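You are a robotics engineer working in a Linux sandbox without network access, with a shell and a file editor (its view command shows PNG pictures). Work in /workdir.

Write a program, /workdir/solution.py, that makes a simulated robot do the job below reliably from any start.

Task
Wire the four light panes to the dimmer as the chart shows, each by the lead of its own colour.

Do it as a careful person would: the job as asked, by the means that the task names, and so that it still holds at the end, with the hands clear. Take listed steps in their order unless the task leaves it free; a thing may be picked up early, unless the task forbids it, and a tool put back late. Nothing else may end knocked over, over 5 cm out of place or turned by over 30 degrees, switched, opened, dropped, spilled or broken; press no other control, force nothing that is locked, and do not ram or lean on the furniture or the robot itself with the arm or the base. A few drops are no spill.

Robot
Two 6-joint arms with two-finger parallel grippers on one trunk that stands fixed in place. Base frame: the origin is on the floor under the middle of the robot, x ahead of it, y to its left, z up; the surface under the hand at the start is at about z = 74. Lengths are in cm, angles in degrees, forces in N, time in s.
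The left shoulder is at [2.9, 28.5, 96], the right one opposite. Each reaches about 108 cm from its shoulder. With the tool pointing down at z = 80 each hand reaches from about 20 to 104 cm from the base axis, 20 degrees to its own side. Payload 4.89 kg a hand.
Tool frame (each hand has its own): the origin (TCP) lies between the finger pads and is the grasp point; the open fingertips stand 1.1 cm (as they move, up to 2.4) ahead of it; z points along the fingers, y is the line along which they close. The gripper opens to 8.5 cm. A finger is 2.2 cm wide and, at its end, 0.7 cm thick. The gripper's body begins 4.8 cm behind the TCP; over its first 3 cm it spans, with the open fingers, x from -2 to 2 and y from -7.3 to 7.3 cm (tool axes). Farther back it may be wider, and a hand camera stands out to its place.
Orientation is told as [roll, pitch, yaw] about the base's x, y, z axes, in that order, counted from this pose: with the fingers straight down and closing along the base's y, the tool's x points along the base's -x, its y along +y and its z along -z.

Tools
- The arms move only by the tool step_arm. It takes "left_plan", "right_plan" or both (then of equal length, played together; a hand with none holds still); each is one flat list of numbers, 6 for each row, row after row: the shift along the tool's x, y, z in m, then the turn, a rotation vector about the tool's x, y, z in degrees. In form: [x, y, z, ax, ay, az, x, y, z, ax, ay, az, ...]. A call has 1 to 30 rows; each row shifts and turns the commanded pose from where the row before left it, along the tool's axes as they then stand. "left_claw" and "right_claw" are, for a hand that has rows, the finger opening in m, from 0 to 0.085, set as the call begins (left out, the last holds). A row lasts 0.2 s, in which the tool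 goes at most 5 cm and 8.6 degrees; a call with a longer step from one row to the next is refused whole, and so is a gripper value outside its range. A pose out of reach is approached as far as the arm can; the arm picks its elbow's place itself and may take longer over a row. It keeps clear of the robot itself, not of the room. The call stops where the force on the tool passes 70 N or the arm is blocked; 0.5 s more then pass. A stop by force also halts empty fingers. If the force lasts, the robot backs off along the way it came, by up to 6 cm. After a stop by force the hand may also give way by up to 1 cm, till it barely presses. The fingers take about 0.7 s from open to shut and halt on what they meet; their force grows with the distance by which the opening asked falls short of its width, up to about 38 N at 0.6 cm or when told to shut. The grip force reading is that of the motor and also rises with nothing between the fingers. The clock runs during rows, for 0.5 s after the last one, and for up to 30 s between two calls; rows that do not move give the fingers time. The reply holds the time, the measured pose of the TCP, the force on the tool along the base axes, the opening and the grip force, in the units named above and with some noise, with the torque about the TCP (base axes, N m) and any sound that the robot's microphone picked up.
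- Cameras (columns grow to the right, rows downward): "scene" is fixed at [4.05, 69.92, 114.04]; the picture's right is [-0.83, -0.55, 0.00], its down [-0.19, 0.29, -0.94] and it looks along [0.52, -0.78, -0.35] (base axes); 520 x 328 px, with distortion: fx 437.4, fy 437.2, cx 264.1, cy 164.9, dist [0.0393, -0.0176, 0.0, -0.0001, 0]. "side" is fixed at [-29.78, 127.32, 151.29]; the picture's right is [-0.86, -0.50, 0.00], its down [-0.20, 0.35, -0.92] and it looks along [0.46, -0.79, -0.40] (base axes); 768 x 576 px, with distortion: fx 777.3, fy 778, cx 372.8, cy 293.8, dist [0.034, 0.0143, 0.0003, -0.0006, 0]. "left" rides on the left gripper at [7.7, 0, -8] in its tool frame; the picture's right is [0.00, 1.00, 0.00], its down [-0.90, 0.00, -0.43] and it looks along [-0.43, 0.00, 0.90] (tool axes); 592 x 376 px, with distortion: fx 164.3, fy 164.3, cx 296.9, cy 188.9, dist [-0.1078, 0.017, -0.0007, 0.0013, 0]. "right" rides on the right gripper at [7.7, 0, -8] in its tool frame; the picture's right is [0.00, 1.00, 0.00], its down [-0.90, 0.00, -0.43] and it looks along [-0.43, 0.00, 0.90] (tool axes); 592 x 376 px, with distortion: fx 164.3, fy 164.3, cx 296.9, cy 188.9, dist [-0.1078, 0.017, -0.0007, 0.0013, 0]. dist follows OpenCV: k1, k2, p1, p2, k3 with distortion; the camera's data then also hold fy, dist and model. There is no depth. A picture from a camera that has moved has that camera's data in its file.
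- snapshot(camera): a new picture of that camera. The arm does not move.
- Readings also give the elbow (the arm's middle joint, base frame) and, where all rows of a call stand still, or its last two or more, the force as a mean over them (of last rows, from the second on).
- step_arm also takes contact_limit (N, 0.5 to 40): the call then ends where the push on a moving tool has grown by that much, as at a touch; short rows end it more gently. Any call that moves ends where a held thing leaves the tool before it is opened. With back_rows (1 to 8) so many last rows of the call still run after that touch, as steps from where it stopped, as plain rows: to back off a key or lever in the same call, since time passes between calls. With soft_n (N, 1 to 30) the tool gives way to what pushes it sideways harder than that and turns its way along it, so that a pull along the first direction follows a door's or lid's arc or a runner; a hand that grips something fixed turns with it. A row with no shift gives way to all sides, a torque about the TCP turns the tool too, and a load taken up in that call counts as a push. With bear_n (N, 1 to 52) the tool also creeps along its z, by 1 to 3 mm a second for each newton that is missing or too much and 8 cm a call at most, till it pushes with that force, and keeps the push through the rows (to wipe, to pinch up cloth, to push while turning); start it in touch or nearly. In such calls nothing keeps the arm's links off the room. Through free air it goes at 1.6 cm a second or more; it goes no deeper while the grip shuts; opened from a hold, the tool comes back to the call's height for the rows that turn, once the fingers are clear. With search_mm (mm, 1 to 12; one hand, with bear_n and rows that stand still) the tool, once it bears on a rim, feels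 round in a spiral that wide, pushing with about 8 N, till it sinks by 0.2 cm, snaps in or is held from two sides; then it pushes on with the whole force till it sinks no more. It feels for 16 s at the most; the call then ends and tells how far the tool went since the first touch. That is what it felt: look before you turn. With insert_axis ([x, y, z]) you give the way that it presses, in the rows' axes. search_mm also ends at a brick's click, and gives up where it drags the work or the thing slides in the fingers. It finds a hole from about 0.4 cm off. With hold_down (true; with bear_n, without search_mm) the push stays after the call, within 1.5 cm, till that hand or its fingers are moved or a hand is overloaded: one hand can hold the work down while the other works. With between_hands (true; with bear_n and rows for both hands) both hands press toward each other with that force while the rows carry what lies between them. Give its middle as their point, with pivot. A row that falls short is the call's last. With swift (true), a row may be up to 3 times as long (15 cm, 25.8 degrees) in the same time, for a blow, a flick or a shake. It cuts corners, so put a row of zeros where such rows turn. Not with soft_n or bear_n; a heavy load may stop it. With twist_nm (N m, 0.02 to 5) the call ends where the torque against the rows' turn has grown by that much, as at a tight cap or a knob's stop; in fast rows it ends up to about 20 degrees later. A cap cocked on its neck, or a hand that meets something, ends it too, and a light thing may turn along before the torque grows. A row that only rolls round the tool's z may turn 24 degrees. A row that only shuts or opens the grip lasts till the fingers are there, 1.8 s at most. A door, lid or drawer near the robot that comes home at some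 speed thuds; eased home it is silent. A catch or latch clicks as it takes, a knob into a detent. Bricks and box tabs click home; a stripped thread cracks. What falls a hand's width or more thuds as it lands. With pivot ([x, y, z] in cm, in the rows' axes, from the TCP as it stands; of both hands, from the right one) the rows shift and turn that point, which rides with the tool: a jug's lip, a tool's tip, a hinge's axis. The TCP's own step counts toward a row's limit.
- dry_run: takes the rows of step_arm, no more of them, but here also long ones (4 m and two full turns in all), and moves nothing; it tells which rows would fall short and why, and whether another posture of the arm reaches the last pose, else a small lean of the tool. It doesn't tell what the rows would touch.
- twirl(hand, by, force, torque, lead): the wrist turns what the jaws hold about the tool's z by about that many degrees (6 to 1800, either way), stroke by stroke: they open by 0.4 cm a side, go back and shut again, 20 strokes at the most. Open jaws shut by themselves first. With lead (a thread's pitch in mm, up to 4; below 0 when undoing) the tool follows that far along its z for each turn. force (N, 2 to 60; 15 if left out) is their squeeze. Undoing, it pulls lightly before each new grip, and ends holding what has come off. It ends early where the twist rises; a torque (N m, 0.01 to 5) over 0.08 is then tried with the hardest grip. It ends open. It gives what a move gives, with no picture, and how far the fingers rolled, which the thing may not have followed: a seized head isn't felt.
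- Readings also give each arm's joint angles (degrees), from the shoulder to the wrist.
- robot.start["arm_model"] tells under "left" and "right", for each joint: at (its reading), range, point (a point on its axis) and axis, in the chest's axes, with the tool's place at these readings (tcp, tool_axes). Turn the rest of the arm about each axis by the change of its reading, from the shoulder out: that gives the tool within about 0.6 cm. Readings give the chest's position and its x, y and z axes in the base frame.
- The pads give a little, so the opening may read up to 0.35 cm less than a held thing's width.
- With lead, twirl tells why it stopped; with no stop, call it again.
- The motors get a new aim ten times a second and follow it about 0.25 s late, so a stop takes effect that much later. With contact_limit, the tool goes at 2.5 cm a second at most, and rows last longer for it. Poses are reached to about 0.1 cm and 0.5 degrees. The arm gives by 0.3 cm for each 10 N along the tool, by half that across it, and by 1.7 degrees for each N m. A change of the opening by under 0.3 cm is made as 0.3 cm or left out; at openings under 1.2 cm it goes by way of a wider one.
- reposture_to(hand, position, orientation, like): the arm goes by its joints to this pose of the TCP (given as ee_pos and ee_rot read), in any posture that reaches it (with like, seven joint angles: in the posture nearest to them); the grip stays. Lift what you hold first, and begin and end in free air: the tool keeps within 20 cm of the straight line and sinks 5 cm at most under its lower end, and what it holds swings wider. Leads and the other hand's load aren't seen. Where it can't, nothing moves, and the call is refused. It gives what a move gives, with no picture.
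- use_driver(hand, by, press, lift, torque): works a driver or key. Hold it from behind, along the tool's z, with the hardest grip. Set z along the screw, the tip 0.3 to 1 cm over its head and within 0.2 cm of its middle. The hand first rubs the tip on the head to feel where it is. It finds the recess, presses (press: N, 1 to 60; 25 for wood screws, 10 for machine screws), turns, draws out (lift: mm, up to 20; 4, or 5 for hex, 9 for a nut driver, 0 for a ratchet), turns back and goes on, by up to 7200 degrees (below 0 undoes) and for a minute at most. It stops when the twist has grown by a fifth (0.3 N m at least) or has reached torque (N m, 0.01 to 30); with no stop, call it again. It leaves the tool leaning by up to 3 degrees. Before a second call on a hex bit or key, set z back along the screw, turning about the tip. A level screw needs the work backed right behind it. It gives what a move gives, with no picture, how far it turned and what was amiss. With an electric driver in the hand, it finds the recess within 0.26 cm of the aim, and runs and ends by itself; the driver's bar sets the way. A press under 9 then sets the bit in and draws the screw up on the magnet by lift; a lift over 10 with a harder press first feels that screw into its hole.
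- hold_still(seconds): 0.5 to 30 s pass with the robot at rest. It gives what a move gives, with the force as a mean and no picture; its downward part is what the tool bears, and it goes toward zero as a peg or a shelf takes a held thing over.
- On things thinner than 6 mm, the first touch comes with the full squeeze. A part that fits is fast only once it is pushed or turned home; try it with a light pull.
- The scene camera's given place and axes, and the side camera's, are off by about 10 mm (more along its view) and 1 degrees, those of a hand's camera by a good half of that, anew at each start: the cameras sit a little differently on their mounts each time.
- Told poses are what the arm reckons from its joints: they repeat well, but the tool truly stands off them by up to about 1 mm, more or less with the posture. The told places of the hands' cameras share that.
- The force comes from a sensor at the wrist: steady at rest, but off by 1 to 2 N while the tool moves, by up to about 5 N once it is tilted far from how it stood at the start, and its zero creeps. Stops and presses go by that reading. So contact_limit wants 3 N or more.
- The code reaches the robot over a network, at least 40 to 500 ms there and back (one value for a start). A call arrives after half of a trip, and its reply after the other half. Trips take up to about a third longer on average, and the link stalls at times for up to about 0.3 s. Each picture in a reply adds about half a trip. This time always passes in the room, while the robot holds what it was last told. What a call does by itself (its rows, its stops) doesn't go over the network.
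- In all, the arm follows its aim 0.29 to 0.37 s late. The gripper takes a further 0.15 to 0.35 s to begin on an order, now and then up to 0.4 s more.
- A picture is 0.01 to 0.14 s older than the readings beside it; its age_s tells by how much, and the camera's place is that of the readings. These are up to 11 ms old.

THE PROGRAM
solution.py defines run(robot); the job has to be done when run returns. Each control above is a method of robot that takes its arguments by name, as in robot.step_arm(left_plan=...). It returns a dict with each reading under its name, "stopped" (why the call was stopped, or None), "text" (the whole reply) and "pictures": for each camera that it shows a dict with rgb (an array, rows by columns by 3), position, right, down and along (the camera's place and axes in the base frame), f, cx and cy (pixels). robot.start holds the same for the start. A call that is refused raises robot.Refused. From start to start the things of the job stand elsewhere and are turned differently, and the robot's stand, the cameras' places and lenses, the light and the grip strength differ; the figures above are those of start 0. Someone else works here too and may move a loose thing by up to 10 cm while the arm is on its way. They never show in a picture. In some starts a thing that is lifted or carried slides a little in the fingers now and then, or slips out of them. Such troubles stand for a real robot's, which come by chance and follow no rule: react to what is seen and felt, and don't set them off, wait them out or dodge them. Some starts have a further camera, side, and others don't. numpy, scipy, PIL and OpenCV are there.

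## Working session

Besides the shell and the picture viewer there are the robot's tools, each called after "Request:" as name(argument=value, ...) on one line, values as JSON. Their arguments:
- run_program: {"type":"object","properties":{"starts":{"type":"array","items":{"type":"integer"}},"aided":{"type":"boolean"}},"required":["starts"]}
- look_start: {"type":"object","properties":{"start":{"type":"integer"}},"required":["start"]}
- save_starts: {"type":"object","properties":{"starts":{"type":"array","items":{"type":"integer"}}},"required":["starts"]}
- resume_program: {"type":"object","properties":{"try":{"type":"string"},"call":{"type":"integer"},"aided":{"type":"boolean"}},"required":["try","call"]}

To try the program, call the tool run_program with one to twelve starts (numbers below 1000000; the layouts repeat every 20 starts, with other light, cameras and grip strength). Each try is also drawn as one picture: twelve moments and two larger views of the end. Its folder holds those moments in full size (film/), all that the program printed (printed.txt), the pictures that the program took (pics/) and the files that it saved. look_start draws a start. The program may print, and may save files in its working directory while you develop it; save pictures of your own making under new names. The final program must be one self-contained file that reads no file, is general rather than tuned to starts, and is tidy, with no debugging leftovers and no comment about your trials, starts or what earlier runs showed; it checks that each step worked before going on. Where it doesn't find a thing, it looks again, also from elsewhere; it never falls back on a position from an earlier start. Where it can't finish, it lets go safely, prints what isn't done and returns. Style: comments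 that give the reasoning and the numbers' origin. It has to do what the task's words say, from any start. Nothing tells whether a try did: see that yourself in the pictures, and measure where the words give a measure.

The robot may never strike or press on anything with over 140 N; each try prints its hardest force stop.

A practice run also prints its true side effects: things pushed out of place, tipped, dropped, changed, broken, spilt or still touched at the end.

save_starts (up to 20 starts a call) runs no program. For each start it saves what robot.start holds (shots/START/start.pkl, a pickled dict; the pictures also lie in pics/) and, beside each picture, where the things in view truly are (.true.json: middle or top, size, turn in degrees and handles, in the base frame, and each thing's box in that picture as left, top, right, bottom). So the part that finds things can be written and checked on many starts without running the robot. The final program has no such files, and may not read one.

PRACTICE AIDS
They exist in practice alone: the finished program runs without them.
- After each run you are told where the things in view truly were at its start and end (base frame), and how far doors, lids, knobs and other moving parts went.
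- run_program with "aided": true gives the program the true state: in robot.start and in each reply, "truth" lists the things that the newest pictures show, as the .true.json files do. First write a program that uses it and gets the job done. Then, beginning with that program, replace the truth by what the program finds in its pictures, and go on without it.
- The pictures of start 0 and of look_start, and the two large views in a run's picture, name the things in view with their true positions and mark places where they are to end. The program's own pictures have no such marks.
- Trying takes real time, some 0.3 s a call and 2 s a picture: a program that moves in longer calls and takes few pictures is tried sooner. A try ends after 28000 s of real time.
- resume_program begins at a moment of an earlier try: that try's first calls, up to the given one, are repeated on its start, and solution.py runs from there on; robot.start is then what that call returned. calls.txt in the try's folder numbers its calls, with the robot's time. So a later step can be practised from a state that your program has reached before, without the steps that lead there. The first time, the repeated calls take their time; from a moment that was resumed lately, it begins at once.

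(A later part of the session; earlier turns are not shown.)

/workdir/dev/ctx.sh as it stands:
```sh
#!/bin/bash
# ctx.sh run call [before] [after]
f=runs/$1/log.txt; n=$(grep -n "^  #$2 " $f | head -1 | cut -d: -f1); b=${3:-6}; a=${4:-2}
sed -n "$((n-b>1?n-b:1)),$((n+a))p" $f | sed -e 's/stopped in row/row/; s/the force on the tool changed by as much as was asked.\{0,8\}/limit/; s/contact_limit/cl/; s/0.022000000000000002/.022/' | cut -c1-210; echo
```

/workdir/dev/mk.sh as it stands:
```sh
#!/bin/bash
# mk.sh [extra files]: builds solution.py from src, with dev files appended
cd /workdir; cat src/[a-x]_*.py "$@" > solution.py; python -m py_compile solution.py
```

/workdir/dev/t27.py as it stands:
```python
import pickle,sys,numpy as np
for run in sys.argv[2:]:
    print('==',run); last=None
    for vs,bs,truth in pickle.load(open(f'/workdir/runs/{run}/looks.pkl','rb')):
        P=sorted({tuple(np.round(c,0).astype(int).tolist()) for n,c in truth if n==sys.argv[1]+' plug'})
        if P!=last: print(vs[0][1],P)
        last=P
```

```bash
cd /workdir; for r in 032_start74 033_start54; do grep -A16 "^> haul_in" runs/$r/log.txt | cut -c1-170 | head -40;  grep "choose" runs/$r/log.txt | cut -c1-150; done; python dev/t27.py green 032_start74 033_start54
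```

```text
> haul_in (green)
> take (Grasp(left green [28.56,21.71] h190 s0.00 to=None [32.50,22.40,76.47] [0,0,10] o4.4 CORD))
  #9 t912/11 R 11r [36.03,-37.92,118.03] [-0.2,0.3,0.1] F[0.0,0.5,0.0] g2.2 {'right_claw': 0.022} 
  #10 t914/11 L 8r [32.49,22.39,85.03] [-0.1,0.1,10.2] F[0.0,-0.3,-0.1] g4.45 {'left_claw': 0.044} 
  #11 t918/13 L 3r [32.49,22.42,77.24] [-0.1,0.1,9.7] F[0.2,0.0,-0.3] g4.45 {'cl': 6} 
  #12 t920/13 L 4r [32.51,22.39,76.49] [0.3,-0.3,10.2] F[-0.2,-0.3,0.0] g4.45 {'cl': 4} 
  #13 t922/14 L 1r [32.51,22.39,76.49] [0.3,-0.3,10.2] F[-0.1,-0.2,-0.2] g0.16 {'left_claw': 0.0} 
> put_down (fn)
  #14 t933/29 L 12r [45.16,23.78,84.97] [-0.1,0.2,38.1] F[-0.6,-0.1,-0.9] g0.16 {'cl': 4.5} 
  #15 t939/36 L 7r [50.45,24.42,77.66] [0.0,0.1,50.2] F[0.4,-0.5,0.2] g0.16 {'cl': 4.5} 
  #16 t941/38 L 6r [50.53,24.38,76.60] [0.0,0.1,50.2] F[-0.6,-0.2,-0.2] g0.16 {'cl': 4} 
  #17 t942/39 L 1r [50.51,24.37,76.61] [0.0,-0.3,50.2] F[-0.4,-0.2,-0.4] g4.39 {'left_claw': 0.044} 
< haul_in True 
  #18 t944/41 L 3r [50.47,24.36,85.01] [-0.1,-0.3,50.2] F[-0.1,-0.2,-0.4] g4.39  
> look_over ((47 14 24))
  #19 t947/43 L 14r [44.24,13.74,90.97] [0.2,-39.6,0.0] F[0.6,-1.0,-2.6] g8.52 {'left_claw': 0.085} 
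  #20 t950/44 R 12r [44.24,-14.21,91.10] [0.1,-40.1,0.0] F[0.5,-0.5,0.5] g8.52 {'right_claw': 0.085} 
< choose None 
< choose Grasp(left green [31.40,22.84] h-176 s0.94 to=('white', 1) [31.65,22.86,76.47] [0,0,-176] o2.2) 
> haul_in (green)
> take (Grasp(left green [26.60,8.50] h180 s0.00 to=None [30.60,8.50,76.47] [0,0,0] o4.4 CORD))
  #9 t972/12 R 11r [36.02,-37.95,118.02] [-0.1,0.1,0.1] F[-0.1,0.1,-0.8] g2.24 {'right_claw': 0.022} 
  #10 t975/12 L 8r [30.64,8.53,84.98] [0.0,0.1,0.2] F[-0.8,-0.2,-0.4] g4.49 {'left_claw': 0.044} 
  #11 t979/13 L 3r [30.63,8.45,77.25] [0.2,-0.3,-0.2] F[-1.5,0.6,-0.1] g4.49 {'cl': 6} 
  #12 t980/14 L 4r [30.50,8.54,76.42] [0.0,0.3,-0.2] F[-1.0,0.3,-0.4] g4.49 {'cl': 4} 
  #13 t982/15 L 1r [30.49,8.55,76.42] [0.0,0.3,-0.2] F[-0.9,0.3,-0.8] g0.2 {'left_claw': 0.0} 
> put_down (fn)
  #14 t994/34 L 10r [37.39,15.53,85.05] [-0.2,0.3,30.5] F[-1.5,0.9,-1.0] g0.2 {'cl': 4.5} 
  #15 t998/42 L 5r [44.34,22.40,85.00] [0.1,0.1,61.6] F[-1.5,0.1,-1.0] g0.2 {'cl': 4.5} 
  #16 t1004/51 L 7r [48.48,26.52,77.73] [-0.3,-0.5,79.8] F[-1.7,0.7,-0.6] g0.2 {'cl': 4.5} 
  #17 t1006/53 L 6r [48.52,26.49,76.56] [0.0,0.2,79.7] F[-0.5,0.0,-0.3] g0.2 {'cl': 4} 
  #18 t1008/55 L 1r [48.50,26.59,76.55] [0.2,0.4,79.7] F[-1.3,0.7,-0.2] g4.35 {'left_claw': 0.044} 
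< haul_in True 
  #19 t1010/58 L 3r [48.49,26.53,84.98] [0.2,0.4,79.7] F[-1.1,0.1,-1.2] g4.35  
> look_over ((47 14 24))
  #20 t1015/62 L 19r [44.18,13.71,91.01] [-0.2,-40.0,0.2] F[-0.4,-0.3,-3.5] g8.52 {'left_claw': 0.085} 
< choose None 
< choose Grasp(left green [53.95,25.52] h76 s0.70 to=None [52.68,20.28,76.47] [0,0,76] o2.2 CORD) 
< choose Grasp(left green [51.84,25.70] h160 s0.82 to=('white', 1) [52.08,25.61,76.47] [0,0,160] o2.2) 
== 032_start74
3 [(25, 23, 54), (60, 29, 78)]
21 [(31, 23, 75), (59, 29, 78)]
66 [(59, 2, 78), (59, 29, 78)]
== 033_start54
3 [(25, 8, 70), (59, 29, 78)]
22 [(52, 26, 75), (59, 29, 78)]
39 [(51, 26, 75), (59, 29, 78)]
105 [(59, 2, 78), (59, 29, 78)]
```

Request:
resume_program(try="031_start94", call=408, aided=true)

```text
start 94: the program ran to its end; ended at 1180 s after 76 calls; force stops 0; side effects: none; picture: runs/034_start94/film.png
truly, at the start (base frame, cm): green lead middle [50.9, -23.6, 74.2]; green plug middle [42.8, -11.5, 74.5], turned 71.0 degrees; green plug middle [47.2, -9.5, 74.5], turned 27.0 degrees; amber lead middle [38.3, 15.4, 74.2]; amber plug middle [35.7, 1.1, 74.5], turned 12.0 degrees; amber plug middle [40.5, 1.0, 74.5], turned 4.0 degrees; red lead middle [50.5, 15.6, 74.2]; red plug middle [50.1, 1.1, 74.5], turned 27.0 degrees; red plug middle [54.9, 1.7, 74.5], turned 14.0 degrees; blue lead middle [34.0, -28.9, 74.2]; blue plug middle [32.8, -14.4, 74.5], turned 147.0 degrees; blue plug middle [37.6, -14.8, 74.5], turned -1.0 degrees; red and blue screen middle [60.3, -23.2, 84.0], turned -86.0 degrees; green and amber screen middle [65.3, 23.9, 83.9], turned -88.0 degrees; wiring chart middle [82.0, -3.5, 91.3], turned -84.0 degrees; brass thumb nut middle [60.0, 43.0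, 74.7], turned 90.0 degrees
truly, at the end (base frame, cm): green lead middle [50.0, 15.2, 77.6]; green plug middle [59.4, 28.7, 78.2], turned -86.0 degrees; green plug middle [58.8, 2.0, 78.2], turned -86.0 degrees; amber lead middle [47.0, 5.5, 75.7]; amber plug middle [59.4, -7.2, 78.2], turned 94.0 degrees; amber plug middle [59.8, 18.5, 78.2], turned 102.0 degrees; red lead middle [44.0, -5.0, 75.8]; red plug middle [54.3, -18.6, 78.2], turned 99.0 degrees; red plug middle [58.6, 6.6, 78.2], turned 95.0 degrees; blue lead middle [44.6, -15.3, 75.9]; blue plug middle [59.2, -2.6, 78.2], turned 91.0 degrees; blue plug middle [55.0, -28.8, 78.2], turned -81.0 degrees
All four panes are wired as the chart shows.
calls 76 real 139
```

```bash
cd /workdir; dev/ctx.sh 031_start42 509 52 12 | cut -c1-170
```

```text
> plug_in (Box(red [56.15,-23.99,78.27] 0.2 [0]) 1)
  #462 t1040/1079 R 9r [31.98,-12.93,85.86] [0.0,-4.8,133.9] F[-0.1,0.9,0.5] g1.09 {'cl': 4.5} 
  #463 t1043/1085 R 5r [34.77,-16.55,86.82] [0.5,-9.9,106.7] F[0.3,0.0,0.9] g1.09 {'cl': 4.5} 
  #464 t1046/1090 R 4r [37.45,-20.42,87.71] [-0.2,-15.1,80.3] F[0.1,0.6,0.8] g1.09 {'cl': 4.5} 
  #465 t1048/1093 R 5r [40.31,-24.11,88.75] [0.0,-19.9,53.7] F[-0.3,0.3,0.1] g1.09 {'cl': 4.5} 
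  #466 t1051/1098 R 5r [43.01,-27.89,89.48] [0.0,-24.7,27.2] F[0.4,1.2,0.0] g1.09 {'cl': 4.5} 
  #467 t1054/1103 R 5r [45.84,-31.62,90.49] [0.1,-30.1,-0.1] F[-0.5,1.2,-0.3] g1.09 {'cl': 4.5} 
  #468 t1055/1104 R 1r [45.86,-31.63,90.48] [0.2,-30.0,0.3] F[-0.2,0.8,0.1] g1.09 {'cl': 4.5} 
  #469 snap right
< follow_box True Box(red [56.20,-24.09,78.27] 0.2 [0])
> hold_box (Box(red [56.20,-24.09,78.27] 0.2 [0]) 1)
  #470 t1062/1110 L 20r [57.72,-18.29,85.68] [7.9,-32.7,-56.7] F[-0.9,2.7,-1.6] g0.0 {'left_claw': 0.0} 
  #471 t1064/1111 L 1r [57.75,-18.23,83.42] [8.0,-32.2,-57.2] F[-0.7,2.2,-1.7] g0.0 {'cl': 6} 
  #472 t1065/1112 L 8r [57.75,-18.21,83.31] [8.0,-32.4,-57.0] F[-0.4,2.0,-0.5] g0.0 {'cl': 4} STOP row 3 (left hand): limit
  #473 t1067/1114 L 5r [57.68,-18.19,83.25] [8.9,-33.9,-57.5] F[-6.0,7.8,43.8] g0.0 {'bear_n': 45.0, 'hold_down': True, 'insert_axis': [0.538, -0.118, 0.835]} 
  #474 t1069/1116 L 6r [57.62,-18.15,83.25] [9.5,-34.9,-57.8] F[7.5,1.0,44.9] g0.0 {'bear_n': 45.0, 'hold_down': True, 'insert_axis': [0.538, -0.118, 0.835]} 
< hold_box -0.00 
  #475 t1073/1122 R 5r [51.08,-31.69,86.68] [0.1,-30.1,0.3] F[-0.2,0.9,0.4] g1.09 {'cl': 4.5}  lF[8,1,45]
  #476 snap right
> find_hole (Box(red [56.27,-23.97,78.26] -0.1 [0]) 1 -0.00)
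  #477 t1075/1125 R 1r [51.46,-31.06,86.25] [0.1,-22.7,0.4] F[-0.2,1.4,0.2] g1.09 {'cl': 4.5}  lF[7,1,45]
  #478 t1076/1127 R 1r [51.86,-30.41,85.86] [-0.2,-14.9,0.1] F[-0.4,0.4,0.4] g1.09 {'cl': 4.5}  lF[7,1,45]
  #479 t1078/1131 R 1r [52.16,-29.69,85.31] [0.0,-7.5,0.1] F[-0.8,0.4,0.6] g1.09 {'cl': 4.5}  lF[7,1,45]
  #480 t1079/1133 R 1r [52.56,-29.09,85.03] [0.1,0.1,-0.3] F[-0.5,0.4,0.7] g1.09 {'cl': 4.5}  lF[7,1,45]
  #481 t1082/1137 R 3r [52.54,-29.07,80.19] [0.1,0.1,-0.3] F[0.0,0.3,0.9] g1.09 {'cl': 4.5}  lF[7,1,45]
  #482 t1083/1139 R 1r [52.79,-29.06,80.17] [0.1,0.1,0.2] F[-0.3,-0.1,1.3] g1.09 {'cl': 12}  lF[7,1,45]
  #483 t1086/1142 R 13r [53.35,-29.09,80.16] [0.1,0.5,0.2] F[-1.1,1.0,-0.1] g1.09 {'cl': 11} STOP row 10 (right hand): limit lF[7,1,45]
  #484 t1088/1144 R 2r [52.86,-29.06,80.19] [-0.3,-0.7,-0.3] F[0.1,0.3,0.5] g1.09   lF[7,1,45]
  #485 t1089/1146 R 1r [52.80,-29.00,80.41] [-0.1,0.0,-0.3] F[0.0,0.5,0.4] g1.09 {'cl': 12}  lF[7,1,45]
  #486 t1092/1149 R 13r [53.35,-29.04,80.38] [-0.1,0.4,0.2] F[-2.8,-0.1,-0.1] g1.09 {'cl': 11} STOP row 10 (right hand): limit lF[7,1,45]
  #487 t1093/1151 R 2r [52.89,-28.99,80.53] [0.2,-0.4,0.2] F[0.1,-0.4,0.6] g1.09   lF[7,1,45]
  #488 t1094/1153 R 2r [52.75,-29.19,79.95] [0.0,0.0,-0.1] F[-0.8,0.2,0.7] g1.09 {'cl': 12}  lF[6,1,45]
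  #489 t1096/1154 R 2r [52.87,-29.00,79.83] [0.0,0.0,-0.1] F[-1.1,-0.3,1.0] g1.09 {'cl': 8}  lF[6,1,45]
  #490 t1098/1158 R 13r [53.36,-29.00,79.84] [-0.1,0.5,-0.2] F[-1.7,-0.1,0.7] g1.09 {'cl': 11} STOP row 11 (right hand): limit lF[7,1,45]
  #491 t1100/1160 R 2r [52.85,-29.09,79.99] [0.3,-0.3,-0.1] F[0.4,0.2,0.8] g1.09   lF[6,1,45]
  #492 t1101/1162 R 2r [52.76,-29.08,80.72] [-0.3,-0.2,-0.1] F[0.1,0.2,0.3] g1.09 {'cl': 12}  lF[6,1,45]
  #493 t1104/1166 R 13r [53.28,-29.04,80.67] [-0.2,0.3,-0.1] F[-2.2,0.8,0.3] g1.09 {'cl': 11} STOP row 10 (right hand): limit lF[6,1,45]
  #494 t1105/1168 R 1r [52.89,-29.09,80.77] [0.2,-0.5,-0.1] F[0.3,0.0,0.6] g1.09   lF[6,1,45]
  #495 t1106/1169 R 2r [52.85,-28.85,80.32] [0.0,-0.1,-0.1] F[0.1,0.0,0.8] g1.09 {'cl': 12}  lF[6,1,45]
  #496 t1109/1172 R 13r [53.29,-28.87,80.34] [0.0,0.4,-0.1] F[-2.1,0.3,0.2] g1.09 {'cl': 11} STOP row 10 (right hand): limit lF[6,1,45]
  #497 t1110/1174 R 1r [52.86,-28.81,80.31] [0.1,-0.2,-0.1] F[0.1,0.1,0.8] g1.09   lF[6,1,45]
  #498 t1112/1176 R 2r [52.83,-29.31,80.03] [0.1,-0.2,-0.1] F[0.0,0.7,0.3] g1.09 {'cl': 12}  lF[6,1,45]
  #499 t1114/1179 R 13r [53.29,-29.25,80.00] [-0.1,0.6,-0.1] F[-3.3,1.2,0.4] g1.09 {'cl': 11} STOP row 9 (right hand): limit lF[6,1,45]
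  #500 t1115/1180 R 1r [52.82,-29.35,80.09] [-0.1,-0.6,0.0] F[0.2,0.2,0.6] g1.09   lF[6,1,45]
  #501 t1116/1181 R 1r [52.86,-29.30,80.32] [0.1,0.0,0.0] F[-0.4,0.1,0.3] g1.09 {'cl': 12}  lF[6,1,45]
  #502 t1119/1185 R 13r [53.30,-29.26,80.25] [0.1,0.6,0.0] F[-2.1,0.4,0.6] g1.09 {'cl': 11} STOP row 10 (right hand): limit lF[6,1,45]
  #503 t1120/1186 R 1r [52.83,-29.35,80.41] [-0.1,-0.1,0.0] F[0.2,0.2,1.0] g1.09   lF[6,1,45]
  #504 t1122/1188 R 2r [52.82,-28.83,80.05] [-0.1,-0.1,0.0] F[-0.2,-0.6,0.7] g1.09 {'cl': 12}  lF[6,1,45]
  #505 t1124/1191 R 13r [53.28,-28.80,80.00] [0.0,0.3,0.0] F[-3.7,0.7,0.7] g1.09 {'cl': 11} STOP row 9 (right hand): limit lF[6,1,45]
  #506 t1126/1192 R 1r [52.80,-28.90,80.09] [0.2,-0.2,0.0] F[0.0,0.1,0.5] g1.09   lF[6,1,45]
  #507 t1127/1194 R 1r [52.84,-29.05,79.62] [0.2,-0.2,0.0] F[0.0,0.3,0.4] g1.09 {'cl': 12}  lF[6,1,45]
  #508 t1130/1198 R 13r [53.68,-29.03,79.65] [-0.3,0.0,-0.2] F[0.6,0.0,1.9] g1.09 {'cl': 11} STOP row 13 (right hand): limit lF[6,1,45]
  #509 t1131/1200 R 2r [52.79,-29.07,79.63] [-0.2,0.1,-0.1] F[-0.1,0.2,0.4] g1.09   lF[6,1,45]
! TROUBLE in find_hole : the pin did not find the socket
! TROUBLE in plug_in : the pin did not find the socket
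  #510 t1133/1202 L 3r [57.37,-18.14,85.01] [8.3,-32.4,-57.2] F[-0.7,2.1,-2.2] g0.0  
  #511 t1138/1206 L 20r [35.86,38.03,117.96] [-0.1,-0.2,-0.1] F[-0.1,-1.0,-0.1] g2.18 {'left_claw': 0.022} 
> put_down ()
  #512 t1151/1226 R 13r [40.92,-29.09,77.65] [0.2,-0.1,-0.1] F[0.2,0.7,1.4] g1.09 {'cl': 4.5} 
  #513 t1154/1229 R 6r [40.80,-29.12,76.57] [0.2,-0.1,-0.1] F[0.1,0.9,1.6] g1.09 {'cl': 4} 
  #514 t1156/1232 R 1r [40.77,-29.03,76.57] [0.2,-0.1,-0.1] F[0.1,0.6,0.9] g2.22 {'right_claw': 0.022} 
  #515 t1158/1234 R 3r [40.73,-29.04,85.03] [0.0,0.0,-0.1] F[-0.7,0.7,0.8] g2.22  
  #516 t1161/1235 R 11r [36.02,-37.97,117.94] [0.0,0.1,-0.1] F[-0.7,0.4,0.4] g2.22 {'right_claw': 0.022} 
> look_over ((47 14 24))
  #517 t1164/1236 L 11r [36.84,14.60,91.00] [0.1,-39.9,0.0] F[0.0,1.4,-1.9] g8.5 {'left_claw': 0.085} 
```

```bash
cd /workdir; cat dev/boxes.py | head -20; for r in $(ls runs | grep ^031); do python dev/boxes.py $r | tail -3; done 2>&1 | cut -c1-200 | head -50
```

```text
# boxes.py run: estimated and true box places at each look
import sys,pickle,numpy as np
for run in sys.argv[1:]:
  last=None
  for vs,bs,tr in pickle.load(open(f'/workdir/runs/{run}/looks.pkl','rb')):
    T={n:c for n,c in tr}; s=''
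    for k,m,y,pl in bs:
        n={'white':'dimmer','red':'red and blue screen','green':'green and amber screen'}[k[0]]
        c=m[:2]+4.5*np.array([np.cos(np.radians(y)),np.sin(np.radians(y))]); t=T.get(n)
        s+=f' | {k[0][0]}{"".join(map(str,sorted(pl)))} {c[0]:.1f},{c[1]:.1f} {y:.0f}'+(f' true {t[0]:.1f},{t[1]:.1f}' if t else '')+(' BAD' if t and np.linalg.norm(c-t[:2])>.6 else '')
    if s!=last: print(vs[3][1],s)
    last=s
515  | w013 64.6,-0.1 4 true 64.6,0.0 | r0 61.0,-23.4 5 true 61.2,-23.4 | g01 65.1,23.7 2 true 65.3,23.9
560  | w013 64.6,-0.1 4 true 64.6,0.0 | r01 61.0,-23.5 5 true 61.2,-23.4 | g01 65.2,23.7 2 true 65.3,23.9
605  | w0123 64.5,-0.2 3 true 64.6,0.0 | r01 61.0,-23.5 5 true 61.2,-23.4 | g01 65.1,23.7 2 true 65.3,23.9
453  | w0123 57.4,0.5 -2 true 57.5,0.6 | r0 60.6,-24.0 0 true 61.0,-24.0 | g01 55.9,24.9 -9 true 56.0,24.8
524  | w0123 57.4,0.5 -2 true 57.5,0.6 | r0 60.6,-24.0 0 true 60.9,-24.0 | g01 55.9,24.9 -9 true 56.0,24.8
569  | w0123 57.3,0.5 -2 true 57.5,0.6 | r01 60.6,-24.0 0 true 60.9,-24.0 | g01 55.9,24.8 -9 true 56.0,24.8
424  | w013 58.6,-0.3 -2 true 58.5,-0.4 | r0 58.2,-24.1 2 true 58.2,-24.3 | g01 57.4,23.9 -4 true 57.5,23.7
468  | w013 58.5,-0.3 -2 true 58.5,-0.4 | r01 58.2,-24.2 2 true 58.2,-24.3 | g01 57.4,23.9 -4 true 57.5,23.7
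531  | w0123 58.5,-0.3 -2 true 58.5,-0.4 | r01 58.1,-24.2 2 true 58.2,-24.3 | g01 57.4,23.9 -4 true 57.5,23.7
506  | w023 60.5,0.6 2 true 60.5,0.7 | r01 57.0,-23.4 -13 true 57.1,-23.5 | g01 57.6,23.7 6 true 57.7,23.7
524  | w023 60.5,0.6 2 true 60.5,0.7 | r01 57.0,-23.5 -13 true 57.1,-23.5 | g01 57.6,23.7 6 true 57.7,23.7
585  | w0123 60.6,0.7 2 true 60.6,0.7 | r01 57.0,-23.5 -14 true 57.1,-23.5 | g01 57.6,23.7 6 true 57.7,23.7
490  | w013 61.1,0.0 -0 true 61.0,0.0 | r0 58.3,-23.4 1 true 58.4,-23.4 | g01 55.9,24.8 21 true 56.0,24.8
535  | w013 61.0,0.0 -0 true 61.0,0.0 | r01 58.3,-23.4 1 true 58.4,-23.4 | g01 55.8,24.8 22 true 56.0,24.8
580  | w0123 61.0,-0.0 -0 true 61.0,0.0 | r01 58.3,-23.4 1 true 58.4,-23.4 | g01 55.8,24.8 22 true 56.0,24.8
367  | w012 59.2,-1.1 -5 true 59.2,-1.0 | r01 52.9,-23.7 -1 true 53.0,-23.7 | g0 57.3,22.8 11 true 57.4,22.9
431  | w012 59.2,-1.1 -5 true 59.2,-1.0 | r01 53.0,-23.8 -1 true 53.0,-23.7 | g01 57.3,22.8 11 true 57.4,22.9
487  | w0123 59.1,-1.1 -5 true 59.2,-1.0 | r01 52.9,-23.7 -1 true 53.0,-23.7 | g01 57.2,22.8 11 true 57.4,22.9
348  | w01 59.7,-0.3 -0 true 59.7,-0.3 | r01 56.1,-23.2 7 true 56.1,-23.2 | g01 59.5,23.3 -3 true 59.6,23.3
393  | w013 59.7,-0.3 -0 true 59.7,-0.3 | r01 56.1,-23.2 7 true 56.1,-23.2 | g01 59.6,23.1 -5 true 59.6,23.3
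437  | w0123 59.7,-0.4 -0 true 59.7,-0.3 | r01 56.1,-23.2 7 true 56.1,-23.2 | g01 59.5,23.2 -4 true 59.6,23.3
513  | w0123 59.6,-5.1 1 true 59.7,-5.1 | r01 55.4,-30.7 -22 true 55.6,-30.7 | g1 59.3,18.4 -3 true 59.4,18.4
531  | w0123 59.6,-5.1 1 true 59.7,-5.1 | r01 55.4,-30.7 -22 true 55.6,-30.7 | g1 59.3,18.3 -4 true 59.4,18.4
598  | w0123 59.6,-5.2 1 true 59.7,-5.1 | r01 55.4,-30.7 -22 true 55.6,-30.7 | g01 59.5,18.3 -4 true 59.7,18.3
465  | w013 58.0,0.3 -6 true 58.0,0.3 | r01 56.4,-24.2 -12 true 56.6,-24.2 | g01 59.3,23.9 8 true 59.4,23.9
483  | w013 58.0,0.2 -6 true 58.0,0.3 | r01 56.5,-24.2 -12 true 56.6,-24.2 | g01 59.3,23.8 8 true 59.4,23.9
528  | w0123 57.9,0.2 -6 true 57.9,0.3 | r01 56.4,-24.2 -12 true 56.6,-24.2 | g01 59.3,23.8 8 true 59.4,23.9
660  | w023 64.6,-0.0 3 true 64.7,0.0 | r01 60.1,-23.2 4 true 60.2,-23.2 | g01 65.1,23.8 3 true 65.3,23.8
690  | w023 64.6,-0.1 3 true 64.7,0.0 | r01 60.1,-23.2 4 true 60.2,-23.2 | g01 65.1,23.8 3 true 65.3,23.8
700  | w023 64.6,-0.0 3 true 64.7,0.0 | r01 60.1,-23.2 4 true 60.2,-23.2 | g01 65.2,23.6 1 true 65.3,23.8
842  | w023 64.7,0.0 3 true 64.7,0.0 | r01 60.1,-22.9 4 true 60.2,-22.9 | g01 64.2,23.8 8 true 64.3,23.7
858  | w023 64.6,0.0 3 true 64.7,0.0 | r01 60.1,-22.9 4 true 60.2,-22.9 | g01 64.2,23.7 8 true 64.3,23.7
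868  | w023 64.7,0.0 3 true 64.7,0.0 | r01 60.1,-22.9 4 true 60.2,-22.9 | g01 64.2,23.7 9 true 64.3,23.7
804  | w023 64.7,0.0 3 true 64.7,0.0 | r01 60.3,-23.2 4 true 60.3,-23.3 | g01 64.4,23.8 7 true 64.6,23.7
824  | w023 64.6,0.0 3 true 64.7,0.0 | r01 60.3,-23.2 4 true 60.3,-23.3 | g01 64.4,23.8 7 true 64.6,23.7
850  | w023 64.7,0.0 3 true 64.7,0.0 | r01 60.3,-23.3 4 true 60.3,-23.3 | g01 64.4,23.8 7 true 64.6,23.7
```

```bash
cd /workdir; dev/mk.sh dev/dbg.py
```

```text
(no output)
```

Request:
run_program(starts=[60,61,66,68,70,73,134,75,76,77,78,79], aided=true)

```text
start 60: the program ran to its end; ended at 1101 s after 549 calls; force stops 1, the hardest at 70 N; side effects: none; picture: runs/035_start60/film.png
truly, at the start (base frame, cm): green lead middle [50.3, -19.3, 74.3]; green plug middle [45.2, -5.6, 74.5], turned -157.0 degrees; green plug middle [50.0, -4.9, 74.5], turned -173.0 degrees; amber lead middle [41.4, 29.3, 74.2]; amber plug middle [34.2, 16.6, 74.5], turned -8.0 degrees; amber plug middle [38.7, 15.0, 74.5], turned -16.0 degrees; red lead middle [43.6, 16.9, 74.2]; red plug middle [41.2, 2.5, 74.5], turned 38.0 degrees; red plug middle [45.4, 4.8, 74.5], turned 40.0 degrees; blue lead middle [44.3, -23.5, 74.3]; blue plug middle [35.6, -11.7, 74.5], turned 27.0 degrees; blue plug middle [40.0, -9.7, 74.5], turned 25.0 degrees; green and amber screen middle [65.5, 23.7, 83.9], turned -90.0 degrees; red and blue screen middle [64.3, -23.9, 83.9], turned -85.0 degrees; brass thumb nut middle [65.5, 40.0, 74.7], turned 90.0 degrees; brass thumb nut middle [60.0, 43.0, 74.7], turned 90.0 degrees
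truly, at the end (base frame, cm): green lead middle [47.2, 15.8, 75.7]; green plug middle [59.9, 28.8, 78.2], turned 87.0 degrees; green plug middle [59.0, 2.3, 78.2], turned -93.0 degrees; amber lead middle [46.3, 6.6, 75.9]; amber plug middle [58.4, -6.9, 78.2], turned -96.0 degrees; amber plug middle [59.8, 18.6, 78.2], turned -99.0 degrees; red lead middle [46.4, -5.6, 75.8]; red plug middle [58.1, -19.3, 78.2], turned -109.0 degrees; red plug middle [59.2, 6.8, 78.2], turned 88.0 degrees; blue lead middle [53.7, -13.7, 76.4]; blue plug middle [58.6, -2.3, 78.2], turned -94.0 degrees; blue plug middle [59.0, -29.4, 78.2], turned -85.0 degrees
#178 push_home: the plug did not latch
All four panes are wired as the chart shows.
calls 549 real 1066

start 61: the program ran to its end; ended at 1217 s after 579 calls; force stops 0; side effects: none; picture: runs/035_start61/film.png
truly, at the start (base frame, cm): green lead middle [42.3, -21.2, 74.3]; green plug middle [45.2, -7.4, 74.5], turned 158.0 degrees; green plug middle [50.0, -8.4, 74.5], turned -15.0 degrees; amber lead middle [25.0, 18.3, 74.1]; amber plug middle [29.0, 4.3, 74.5], turned -155.0 degrees; amber plug middle [33.3, 6.4, 74.5], turned -155.0 degrees; red lead middle [44.6, 23.8, 74.2]; red plug middle [43.1, 9.3, 74.5], turned 18.0 degrees; red plug middle [47.9, 9.6, 74.5], turned 9.0 degrees; blue lead middle [38.0, -16.1, 74.3]; blue plug middle [35.1, -2.0, 74.5], turned -178.0 degrees; blue plug middle [39.8, -1.6, 74.5], turned -177.0 degrees; green and amber screen middle [60.1, 23.0, 83.9], turned -95.0 degrees; red and blue screen middle [58.4, -23.3, 83.9], turned -85.0 degrees; brass thumb nut middle [60.5, 40.0, 74.7], turned 90.0 degrees; lantern roof middle [72.5, 44.5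, 75.6], turned -90.0 degrees
truly, at the end (base frame, cm): green lead middle [46.9, 14.4, 77.0]; green plug middle [54.8, 28.5, 78.2], turned 83.0 degrees; green plug middle [54.1, 2.0, 78.2], turned 90.0 degrees; amber lead middle [41.6, 6.0, 75.8]; amber plug middle [54.4, -7.2, 78.2], turned -94.0 degrees; amber plug middle [54.0, 18.3, 78.2], turned -100.0 degrees; red lead middle [40.5, -6.2, 75.7]; red plug middle [52.3, -18.7, 78.2], turned -101.0 degrees; red plug middle [54.0, 6.6, 78.2], turned 93.0 degrees; blue lead middle [46.7, -15.3, 76.7]; blue plug middle [53.2, -28.8, 78.2], turned -85.0 degrees; blue plug middle [54.2, -2.6, 78.2], turned -89.0 degrees
#109 aim: the plug is covered, or not where it was
#468 aim: the plug is covered, or not where it was
All four panes are wired as the chart shows.
calls 579 real 1085

start 66: the program ran to its end; ended at 1286 s after 571 calls; force stops 0; side effects: none; picture: runs/035_start66/film.png
truly, at the start (base frame, cm): green lead middle [48.5, -19.1, 74.3]; green plug middle [47.3, -5.6, 74.6], turned -109.0 degrees; green plug middle [52.1, -4.2, 74.6], turned -178.0 degrees; amber lead middle [36.8, 27.0, 74.2]; amber plug middle [34.6, 12.6, 74.5], turned 14.0 degrees; amber plug middle [39.4, 12.6, 74.5], turned 5.0 degrees; red lead middle [48.0, 26.5, 74.2]; red plug middle [45.5, 12.1, 74.5], turned 13.0 degrees; red plug middle [50.3, 12.1, 74.5], turned 5.0 degrees; blue lead middle [48.9, -7.6, 74.2]; blue plug middle [38.4, 2.5, 74.5], turned 37.0 degrees; blue plug middle [42.3, 5.4, 74.5], turned 42.0 degrees; green and amber screen middle [63.4, 24.4, 83.9], turned -103.0 degrees; red and blue screen middle [61.6, -23.9, 83.9], turned -98.0 degrees; brass thumb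 nut middle [60.0, 43.0, 74.7], turned 90.0 degrees; brass thumb nut middle [65.5, 40.0, 74.7], turned 90.0 degrees
truly, at the end (base frame, cm): green lead middle [45.8, 18.3, 75.6]; green plug middle [59.1, 30.7, 78.2], turned 68.0 degrees; green plug middle [56.8, 3.0, 78.2], turned 81.0 degrees; amber lead middle [44.5, 5.9, 76.0]; amber plug middle [55.9, -6.2, 78.2], turned -96.0 degrees; amber plug middle [56.6, 20.7, 78.2], turned 83.0 degrees; red lead middle [44.2, -4.4, 75.8]; red plug middle [56.6, -18.1, 78.2], turned -107.0 degrees; red plug middle [57.1, 7.6, 78.2], turned 86.0 degrees; blue lead middle [51.1, -13.0, 77.5]; blue plug middle [55.2, -28.2, 78.2], turned -96.0 degrees; blue plug middle [56.4, -1.5, 78.2], turned -95.0 degrees
#375 take: the fingers did not get down to the plug
#439 carry: a cord holds the hand back
All four panes are wired as the chart shows.
calls 571 real 1121

start 68: the program ran to its end; ended at 1866 s after 863 calls; force stops 0; side effects: none; picture: runs/035_start68/film.png
truly, at the start (base frame, cm): green lead middle [36.8, -25.5, 74.4]; green plug middle [42.1, -12.0, 74.5], turned 156.0 degrees; green plug middle [45.9, -14.2, 74.6], turned -25.0 degrees; amber lead middle [50.8, 10.0, 74.2]; amber plug middle [41.1, -0.9, 74.5], turned -26.0 degrees; amber plug middle [45.2, -3.5, 74.5], turned -28.0 degrees; red lead middle [41.3, 28.6, 74.2]; red plug middle [40.6, 14.0, 74.5], turned 21.0 degrees; red plug middle [45.4, 14.6, 74.5], turned 12.0 degrees; blue lead middle [35.6, -26.8, 74.3]; blue plug middle [27.0, -14.8, 74.5], turned 117.0 degrees; blue plug middle [31.3, -13.1, 74.5], turned 22.0 degrees; lantern roof middle [72.5, 44.5, 75.6], turned -90.0 degrees; green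 and amber screen middle [56.6, 24.1, 84.0], turned -77.0 degrees; brass thumb nut middle [60.5, 40.0, 74.7], turned 90.0 degrees; roof rest middle [72.5, 44.5, 74.6], turned -90.0 degrees
truly, at the end (base frame, cm): green lead middle [44.2, 7.5, 78.2]; green plug middle [49.5, 27.1, 78.2], turned -72.0 degrees; green plug middle [54.1, 3.0, 78.2], turned 79.0 degrees; amber lead middle [43.6, 5.3, 78.0]; amber plug middle [52.4, 17.4, 78.2], turned 125.0 degrees; amber plug middle [52.4, -6.1, 78.2], turned 87.0 degrees; red lead middle [43.5, -2.9, 77.1]; red plug middle [54.7, -19.2, 78.2], turned -91.0 degrees; red plug middle [55.0, 7.5, 78.2], turned 82.0 degrees; blue lead middle [47.3, -10.4, 75.7]; blue plug middle [54.6, -29.4, 78.2], turned -89.0 degrees; blue plug middle [53.2, -1.6, 78.2], turned 81.0 degrees
#449 carry: a cord holds the hand back
#470 carry: a cord holds the hand back
#737 push_home: the plug did not latch
All four panes are wired as the chart shows.
calls 863 real 1933

start 70: the program ran to its end; ended at 1193 s after 564 calls; force stops 0; side effects: none; picture: runs/035_start70/film.png
truly, at the start (base frame, cm): green lead middle [44.1, -24.3, 74.2]; green plug middle [39.0, -10.7, 74.5], turned 167.0 degrees; green plug middle [43.7, -9.8, 74.5], turned -172.0 degrees; amber lead middle [24.6, 15.1, 74.1]; amber plug middle [25.7, 0.9, 74.5], turned -167.0 degrees; amber plug middle [31.3, 1.7, 74.5], turned -162.0 degrees; red lead middle [41.5, 16.0, 74.2]; red plug middle [41.2, 1.4, 74.5], turned 22.0 degrees; red plug middle [45.9, 2.1, 74.5], turned 14.0 degrees; blue lead middle [31.3, -26.5, 74.2]; blue plug middle [30.2, -12.0, 74.5], turned 146.0 degrees; blue plug middle [35.0, -12.5, 74.5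], turned -2.0 degrees; red and blue screen middle [56.4, -26.3, 84.0], turned -116.0 degrees; green and amber screen middle [61.0, 24.0, 83.9], turned -90.0 degrees; wiring chart middle [74.5, -8.3, 91.3], turned -92.0 degrees; brass thumb nut middle [60.5, 40.0, 74.7], turned 90.0 degrees
truly, at the end (base frame, cm): green lead middle [45.5, 9.8, 76.8]; green plug middle [55.4, 29.1, 78.2], turned -86.0 degrees; green plug middle [53.5, 1.4, 78.2], turned -71.0 degrees; amber lead middle [42.3, 5.9, 75.9]; amber plug middle [54.2, -7.8, 78.2], turned -86.0 degrees; amber plug middle [55.3, 18.9, 78.2], turned -91.0 degrees; red lead middle [42.8, -2.9, 76.0]; red plug middle [53.5, -19.4, 78.2], turned 71.0 degrees; red plug middle [53.1, 5.9, 78.2], turned 96.0 degrees; blue lead middle [42.3, -16.0, 76.2]; blue plug middle [53.9, -3.2, 78.2], turned -86.0 degrees; blue plug middle [48.9, -28.6, 78.2], turned -116.0 degrees
#243 take: the fingers shut to 1.44 cm, which is not the plug's width
All four panes are wired as the chart shows.
calls 564 real 1044

start 73: the program ran to its end; ended at 913 s after 455 calls; force stops 0; side effects: none; picture: runs/035_start73/film.png
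truly, at the start (base frame, cm): green lead middle [43.0, -29.7, 74.2]; green plug middle [39.0, -15.7, 74.5], turned 152.0 degrees; green plug middle [43.8, -15.1, 74.5], turned 11.0 degrees; amber lead middle [38.8, 23.7, 74.2]; amber plug middle [37.8, 9.2, 74.5], turned 19.0 degrees; amber plug middle [42.6, 9.6, 74.5], turned 10.0 degrees; red lead middle [49.3, 20.0, 74.2]; red plug middle [46.5, 5.7, 74.5], turned 12.0 degrees; red plug middle [51.3, 5.6, 74.5], turned 4.0 degrees; blue lead middle [30.6, -21.2, 74.2]; blue plug middle [29.0, -6.7, 74.5], turned 148.0 degrees; blue plug middle [33.8, -7.0, 74.5], turned 1.0 degrees; green and amber screen middle [59.2, 13.8, 83.9], turned -87.0 degrees; red and blue screen middle [59.3, -33.1, 83.9], turned -94.0 degrees; brass thumb nut middle [60.5, 30.0, 74.7], turned 90.0 degrees; wiring chart middle [77.3, -9.5, 91.3], turned -95.0 degrees
truly, at the end (base frame, cm): green lead middle [41.1, 3.8, 75.8]; green plug middle [53.3, 18.6, 78.2], turned 3.0 degrees; green plug middle [54.1, -7.2, 78.2], turned -88.0 degrees; amber lead middle [41.5, -1.8, 75.9]; amber plug middle [53.6, -16.4, 78.2], turned -96.0 degrees; amber plug middle [53.9, 8.4, 78.2], turned -90.0 degrees; red lead middle [41.2, -14.4, 75.7]; red plug middle [53.9, -27.6, 78.2], turned 92.0 degrees; red plug middle [54.2, -2.6, 78.2], turned 89.0 degrees; blue lead middle [40.9, -24.4, 75.9]; blue plug middle [53.8, -11.8, 78.2], turned 82.0 degrees; blue plug middle [53.3, -37.8, 78.2], turned 83.0 degrees; grooved post middle [58.2, 48.0, 81.5], turned 0.0 degrees
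#367 push_home: the plug did not latch
# 380 doubtful ((Box(red [54.69,-32.74,78.27] -3.7 [0, 1]) 1))
All four panes are wired as the chart shows.
calls 455 real 816

start 134: the program ran to its end; ended at 1351 s after 569 calls; force stops 0; side effects: none; picture: runs/035_start134/film.png
truly, at the start (base frame, cm): green lead middle [50.9, -23.6, 74.2]; green plug middle [42.8, -11.5, 74.5], turned 71.0 degrees; green plug middle [47.2, -9.5, 74.5], turned 27.0 degrees; amber lead middle [38.3, 15.4, 74.2]; amber plug middle [35.7, 1.1, 74.5], turned 12.0 degrees; amber plug middle [40.5, 1.0, 74.5], turned 4.0 degrees; red lead middle [50.5, 15.6, 74.2]; red plug middle [50.1, 1.1, 74.5], turned 27.0 degrees; red plug middle [54.9, 1.8, 74.5], turned 14.0 degrees; blue lead middle [34.1, -28.9, 74.2]; blue plug middle [32.8, -14.4, 74.5], turned 147.0 degrees; blue plug middle [37.6, -14.8, 74.5], turned -1.0 degrees; red and blue screen middle [60.3, -23.1, 84.0], turned -86.0 degrees; green and amber screen middle [65.3, 23.9, 83.9], turned -88.0 degrees; dimmer middle [64.7, 0.0, 77.3], turned -87.0 degrees; wiring chart middle [82.0, -3.5, 91.3], turned -84.0 degrees
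truly, at the end (base frame, cm): green lead middle [51.7, 13.9, 76.0]; green plug middle [59.4, 28.7, 78.2], turned 93.0 degrees; green plug middle [58.8, 2.0, 78.2], turned 103.0 degrees; amber lead middle [47.3, 4.4, 75.9]; amber plug middle [59.4, -7.2, 78.2], turned 96.0 degrees; amber plug middle [59.9, 18.5, 78.2], turned -103.0 degrees; red lead middle [51.9, -1.7, 76.2]; red plug middle [58.6, 6.6, 78.2], turned -87.0 degrees; red plug middle [53.7, -18.7, 78.2], turned -81.0 degrees; blue lead middle [45.0, -15.7, 75.8]; blue plug middle [59.2, -2.6, 78.2], turned 93.0 degrees; blue plug middle [55.6, -28.7, 78.2], turned 89.0 degrees
#287 push_home: the plug did not latch
All four panes are wired as the chart shows.
calls 569 real 1146

start 75: the program ran to its end; ended at 976 s after 465 calls; force stops 0; side effects: none; picture: runs/035_start75/film.png
truly, at the start (base frame, cm): green lead middle [42.7, -30.8, 74.2]; green plug middle [43.6, -16.3, 74.5], turned 132.0 degrees; green plug middle [48.2, -17.3, 74.5], turned -9.0 degrees; amber lead middle [40.5, 26.5, 74.3]; amber plug middle [31.6, 13.9, 74.5], turned -28.0 degrees; amber plug middle [34.9, 14.3, 74.5], turned 151.0 degrees; red lead middle [44.2, 20.1, 74.3]; red plug middle [41.2, 4.2, 74.5], turned 172.0 degrees; red plug middle [45.9, 7.8, 74.5], turned 168.0 degrees; blue lead middle [30.5, -27.3, 74.2]; blue plug middle [30.8, -12.8, 74.5], turned 140.0 degrees; blue plug middle [35.5, -13.7, 74.5], turned -7.0 degrees; red and blue screen middle [57.3, -23.1, 83.9], turned -91.0 degrees; wiring chart middle [77.4, -10.8, 91.3], turned -77.0 degrees; green and amber screen middle [55.3, 24.9, 83.9], turned -79.0 degrees; dimmer middle [58.6, 0.2, 77.3],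 turned -90.0 degrees
truly, at the end (base frame, cm): green lead middle [41.5, 9.3, 76.5]; green plug middle [48.7, 28.8, 78.2], turned -75.0 degrees; green plug middle [52.9, 2.6, 78.2], turned -88.0 degrees; amber lead middle [42.0, 5.6, 76.7]; amber plug middle [52.9, -6.6, 78.2], turned -92.0 degrees; amber plug middle [50.7, 18.8, 78.2], turned -80.0 degrees; red lead middle [40.3, -3.8, 75.7]; red plug middle [51.7, -17.9, 78.2], turned -92.0 degrees; red plug middle [53.0, 7.2, 78.2], turned 93.0 degrees; blue lead middle [39.5, -14.7, 75.7]; blue plug middle [52.9, -2.0, 78.2], turned 88.0 degrees; blue plug middle [51.4, -28.1, 78.2], turned -74.0 degrees
#141 carry: a cord holds the hand back
All four panes are wired as the chart shows.
calls 465 real 888

start 76: the program ran to its end; ended at 982 s after 458 calls; force stops 0; side effects: none; picture: runs/035_start76/film.png
truly, at the start (base frame, cm): green lead middle [51.4, -23.3, 74.2]; green plug middle [45.7, -10.9, 74.5], turned -168.0 degrees; green plug middle [49.8, -8.5, 74.5], turned 32.0 degrees; amber lead middle [47.0, 32.6, 74.2]; amber plug middle [47.7, 18.1, 74.5], turned 25.0 degrees; amber plug middle [52.4, 19.1, 74.5], turned 17.0 degrees; red lead middle [55.6, 13.5, 74.2]; red plug middle [49.1, 0.5, 74.5], turned 128.0 degrees; red plug middle [53.7, -0.9, 74.5], turned -8.0 degrees; blue lead middle [34.8, -21.6, 74.2]; blue plug middle [33.4, -7.1, 74.5], turned 147.0 degrees; blue plug middle [38.1, -7.4, 74.5], turned 0.0 degrees; green and amber screen middle [65.0, 23.8, 83.9], turned -86.0 degrees; red and blue screen middle [60.7, -22.1, 83.9], turned -80.0 degrees; brass thumb nut middle [60.0, 43.0, 74.7], turned 90.0 degrees; brass thumb nut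 middle [65.5, 40.0, 74.7], turned 90.0 degrees
truly, at the end (base frame, cm): green lead middle [46.5, 16.5, 75.7]; green plug middle [59.0, 28.5, 78.2], turned 87.0 degrees; green plug middle [57.5, 3.1, 78.2], turned 91.0 degrees; amber lead middle [46.0, 6.3, 75.6]; amber plug middle [58.0, -6.1, 78.2], turned -94.0 degrees; amber plug middle [59.7, 18.3, 78.2], turned -122.0 degrees; red lead middle [45.4, -4.4, 75.8]; red plug middle [57.3, 7.7, 78.2], turned 94.0 degrees; red plug middle [54.1, -18.0, 78.2], turned -82.0 degrees; blue lead middle [44.4, -15.2, 75.8]; blue plug middle [57.7, -1.5, 78.2], turned 68.0 degrees; blue plug middle [56.0, -28.0, 78.2], turned -75.0 degrees
#209 carry: the plug slipped out
All four panes are wired as the chart shows.
calls 458 real 881

start 77: the program ran to its end; ended at 1105 s after 557 calls; force stops 0; side effects: none; picture: runs/035_start77/film.png
truly, at the start (base frame, cm): green lead middle [48.8, -26.0, 74.2]; green plug middle [44.7, -12.0, 74.5], turned 152.0 degrees; green plug middle [49.4, -11.4, 74.5], turned 11.0 degrees; amber lead middle [33.9, 33.2, 74.2]; amber plug middle [33.5, 18.6, 74.5], turned 24.0 degrees; amber plug middle [37.9, 19.3, 74.5], turned 8.0 degrees; red lead middle [41.3, 27.0, 74.2]; red plug middle [39.2, 12.6, 74.5], turned 6.0 degrees; red plug middle [43.9, 12.7, 74.5], turned 13.0 degrees; blue lead middle [32.0, -14.6, 74.2]; blue plug middle [32.7, 0.0, 74.5], turned 139.0 degrees; blue plug middle [37.4, -1.1, 74.5], turned -9.0 degrees; red and blue screen middle [59.7, -23.8, 83.9], turned -89.0 degrees; green and amber screen middle [59.2, 25.2, 83.9], turned -82.0 degrees; wiring chart middle [77.0, -7.1, 91.3], turned -91.0 degrees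; brass thumb nut middle [60.5, 40.0, 74.7], turned 90.0 degrees
truly, at the end (base frame, cm): green lead middle [40.8, 15.7, 75.7]; green plug middle [52.9, 29.5, 78.2], turned -79.0 degrees; green plug middle [54.1, 2.9, 78.2], turned -96.0 degrees; amber lead middle [40.6, 7.1, 75.7]; amber plug middle [52.4, -6.1, 78.2], turned -110.0 degrees; amber plug middle [54.3, 19.4, 78.2], turned 99.0 degrees; red lead middle [42.2, -5.7, 75.7]; red plug middle [53.9, -18.8, 78.2], turned 103.0 degrees; red plug middle [55.0, 7.4, 78.2], turned 80.0 degrees; blue lead middle [44.7, -14.8, 76.8]; blue plug middle [53.2, -1.6, 78.2], turned 78.0 degrees; blue plug middle [53.9, -29.0, 78.2], turned -89.0 degrees
All four panes are wired as the chart shows.
calls 557 real 1040

start 78: the program ran to its end; ended at 842 s after 442 calls; force stops 0; side effects: none; picture: runs/035_start78/film.png
truly, at the start (base frame, cm): green lead middle [39.7, -15.9, 74.5]; green plug middle [39.1, -1.6, 74.5], turned 4.0 degrees; green plug middle [43.8, -2.3, 74.5], turned -7.0 degrees; amber lead middle [31.6, 25.4, 74.3]; amber plug middle [26.6, 11.8, 74.5], turned -3.0 degrees; amber plug middle [31.3, 10.8, 74.5], turned -8.0 degrees; red lead middle [35.1, 22.7, 74.3]; red plug middle [38.3, 8.5, 74.5], turned 19.0 degrees; red plug middle [42.6, 10.3, 74.5], turned 23.0 degrees; blue lead middle [39.6, -24.8, 74.2]; blue plug middle [31.9, -12.5, 74.5], turned 54.0 degrees; blue plug middle [36.3, -10.7, 74.5], turned 26.0 degrees; green and amber screen middle [58.7, 24.2, 83.9], turned -103.0 degrees; red and blue screen middle [56.5, -23.9, 83.9], turned -99.0 degrees; brass thumb nut middle [60.5, 40.0, 74.7], turned 90.0 degrees; wiring chart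 middle [74.8, 7.4, 91.3], turned -93.0 degrees
truly, at the end (base frame, cm): green lead middle [41.7, 17.6, 75.8]; green plug middle [54.2, 30.5, 78.2], turned -94.0 degrees; green plug middle [54.1, 3.4, 78.2], turned -95.0 degrees; amber lead middle [39.9, 8.7, 75.8]; amber plug middle [52.6, -5.7, 78.2], turned -101.0 degrees; amber plug middle [52.0, 20.6, 78.2], turned -102.0 degrees; red lead middle [40.8, -3.1, 75.7]; red plug middle [51.7, -17.9, 78.2], turned -155.0 degrees; red plug middle [54.9, 7.9, 78.2], turned 93.0 degrees; blue lead middle [39.4, -13.5, 77.1]; blue plug middle [53.4, -1.2, 78.2], turned -100.0 degrees; blue plug middle [50.1, -28.0, 78.2], turned 72.0 degrees
All four panes are wired as the chart shows.
calls 442 real 759

start 79: the program ran to its end; ended at 1445 s after 562 calls; force stops 0; side effects: none; picture: runs/035_start79/film.png
truly, at the start (base frame, cm): green lead middle [37.5, -31.9, 74.2]; green plug middle [38.9, -17.4, 74.5], turned 130.0 degrees; green plug middle [43.5, -18.6, 74.5], turned -11.0 degrees; amber lead middle [49.6, 2.8, 74.2]; amber plug middle [38.9, -7.0, 74.5], turned -34.0 degrees; amber plug middle [42.6, -9.9, 74.5], turned 141.0 degrees; red lead middle [52.7, 25.1, 74.2]; red plug middle [43.7, 13.7, 74.5], turned -23.0 degrees; red plug middle [47.9, 11.3, 74.5], turned 149.0 degrees; blue lead middle [30.0, -21.0, 74.2]; blue plug middle [28.4, -6.6, 74.5], turned 148.0 degrees; blue plug middle [33.2, -6.8, 74.5], turned 0.0 degrees; red and blue screen middle [59.2, -28.3, 83.9], turned -90.0 degrees; green and amber screen middle [59.0, 18.4, 84.0], turned -91.0 degrees; brass thumb nut middle [60.5, 35.0, 74.7], turned 90.0 degrees; lantern roof middle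 [72.5, 39.5, 75.6], turned -90.0 degrees
truly, at the end (base frame, cm): green lead middle [40.7, 9.9, 75.8]; green plug middle [53.4, 23.6, 78.2], turned -84.0 degrees; green plug middle [52.9, -3.3, 78.2], turned -80.0 degrees; amber lead middle [45.5, -0.6, 76.8]; amber plug middle [53.8, -12.5, 78.2], turned 97.0 degrees; amber plug middle [53.2, 13.5, 78.2], turned -94.0 degrees; red lead middle [43.3, -8.8, 77.0]; red plug middle [53.4, -23.2, 78.2], turned -102.0 degrees; red plug middle [52.5, 1.3, 78.2], turned 98.0 degrees; blue lead middle [49.8, -15.2, 78.1]; blue plug middle [53.4, -7.9, 78.2], turned 96.0 degrees; blue plug middle [53.5, -33.4, 78.2], turned -97.0 degrees
#443 take: the fingers shut to 0.0 cm, which is not the plug's width
All four panes are wired as the chart shows.
calls 562 real 1214
```

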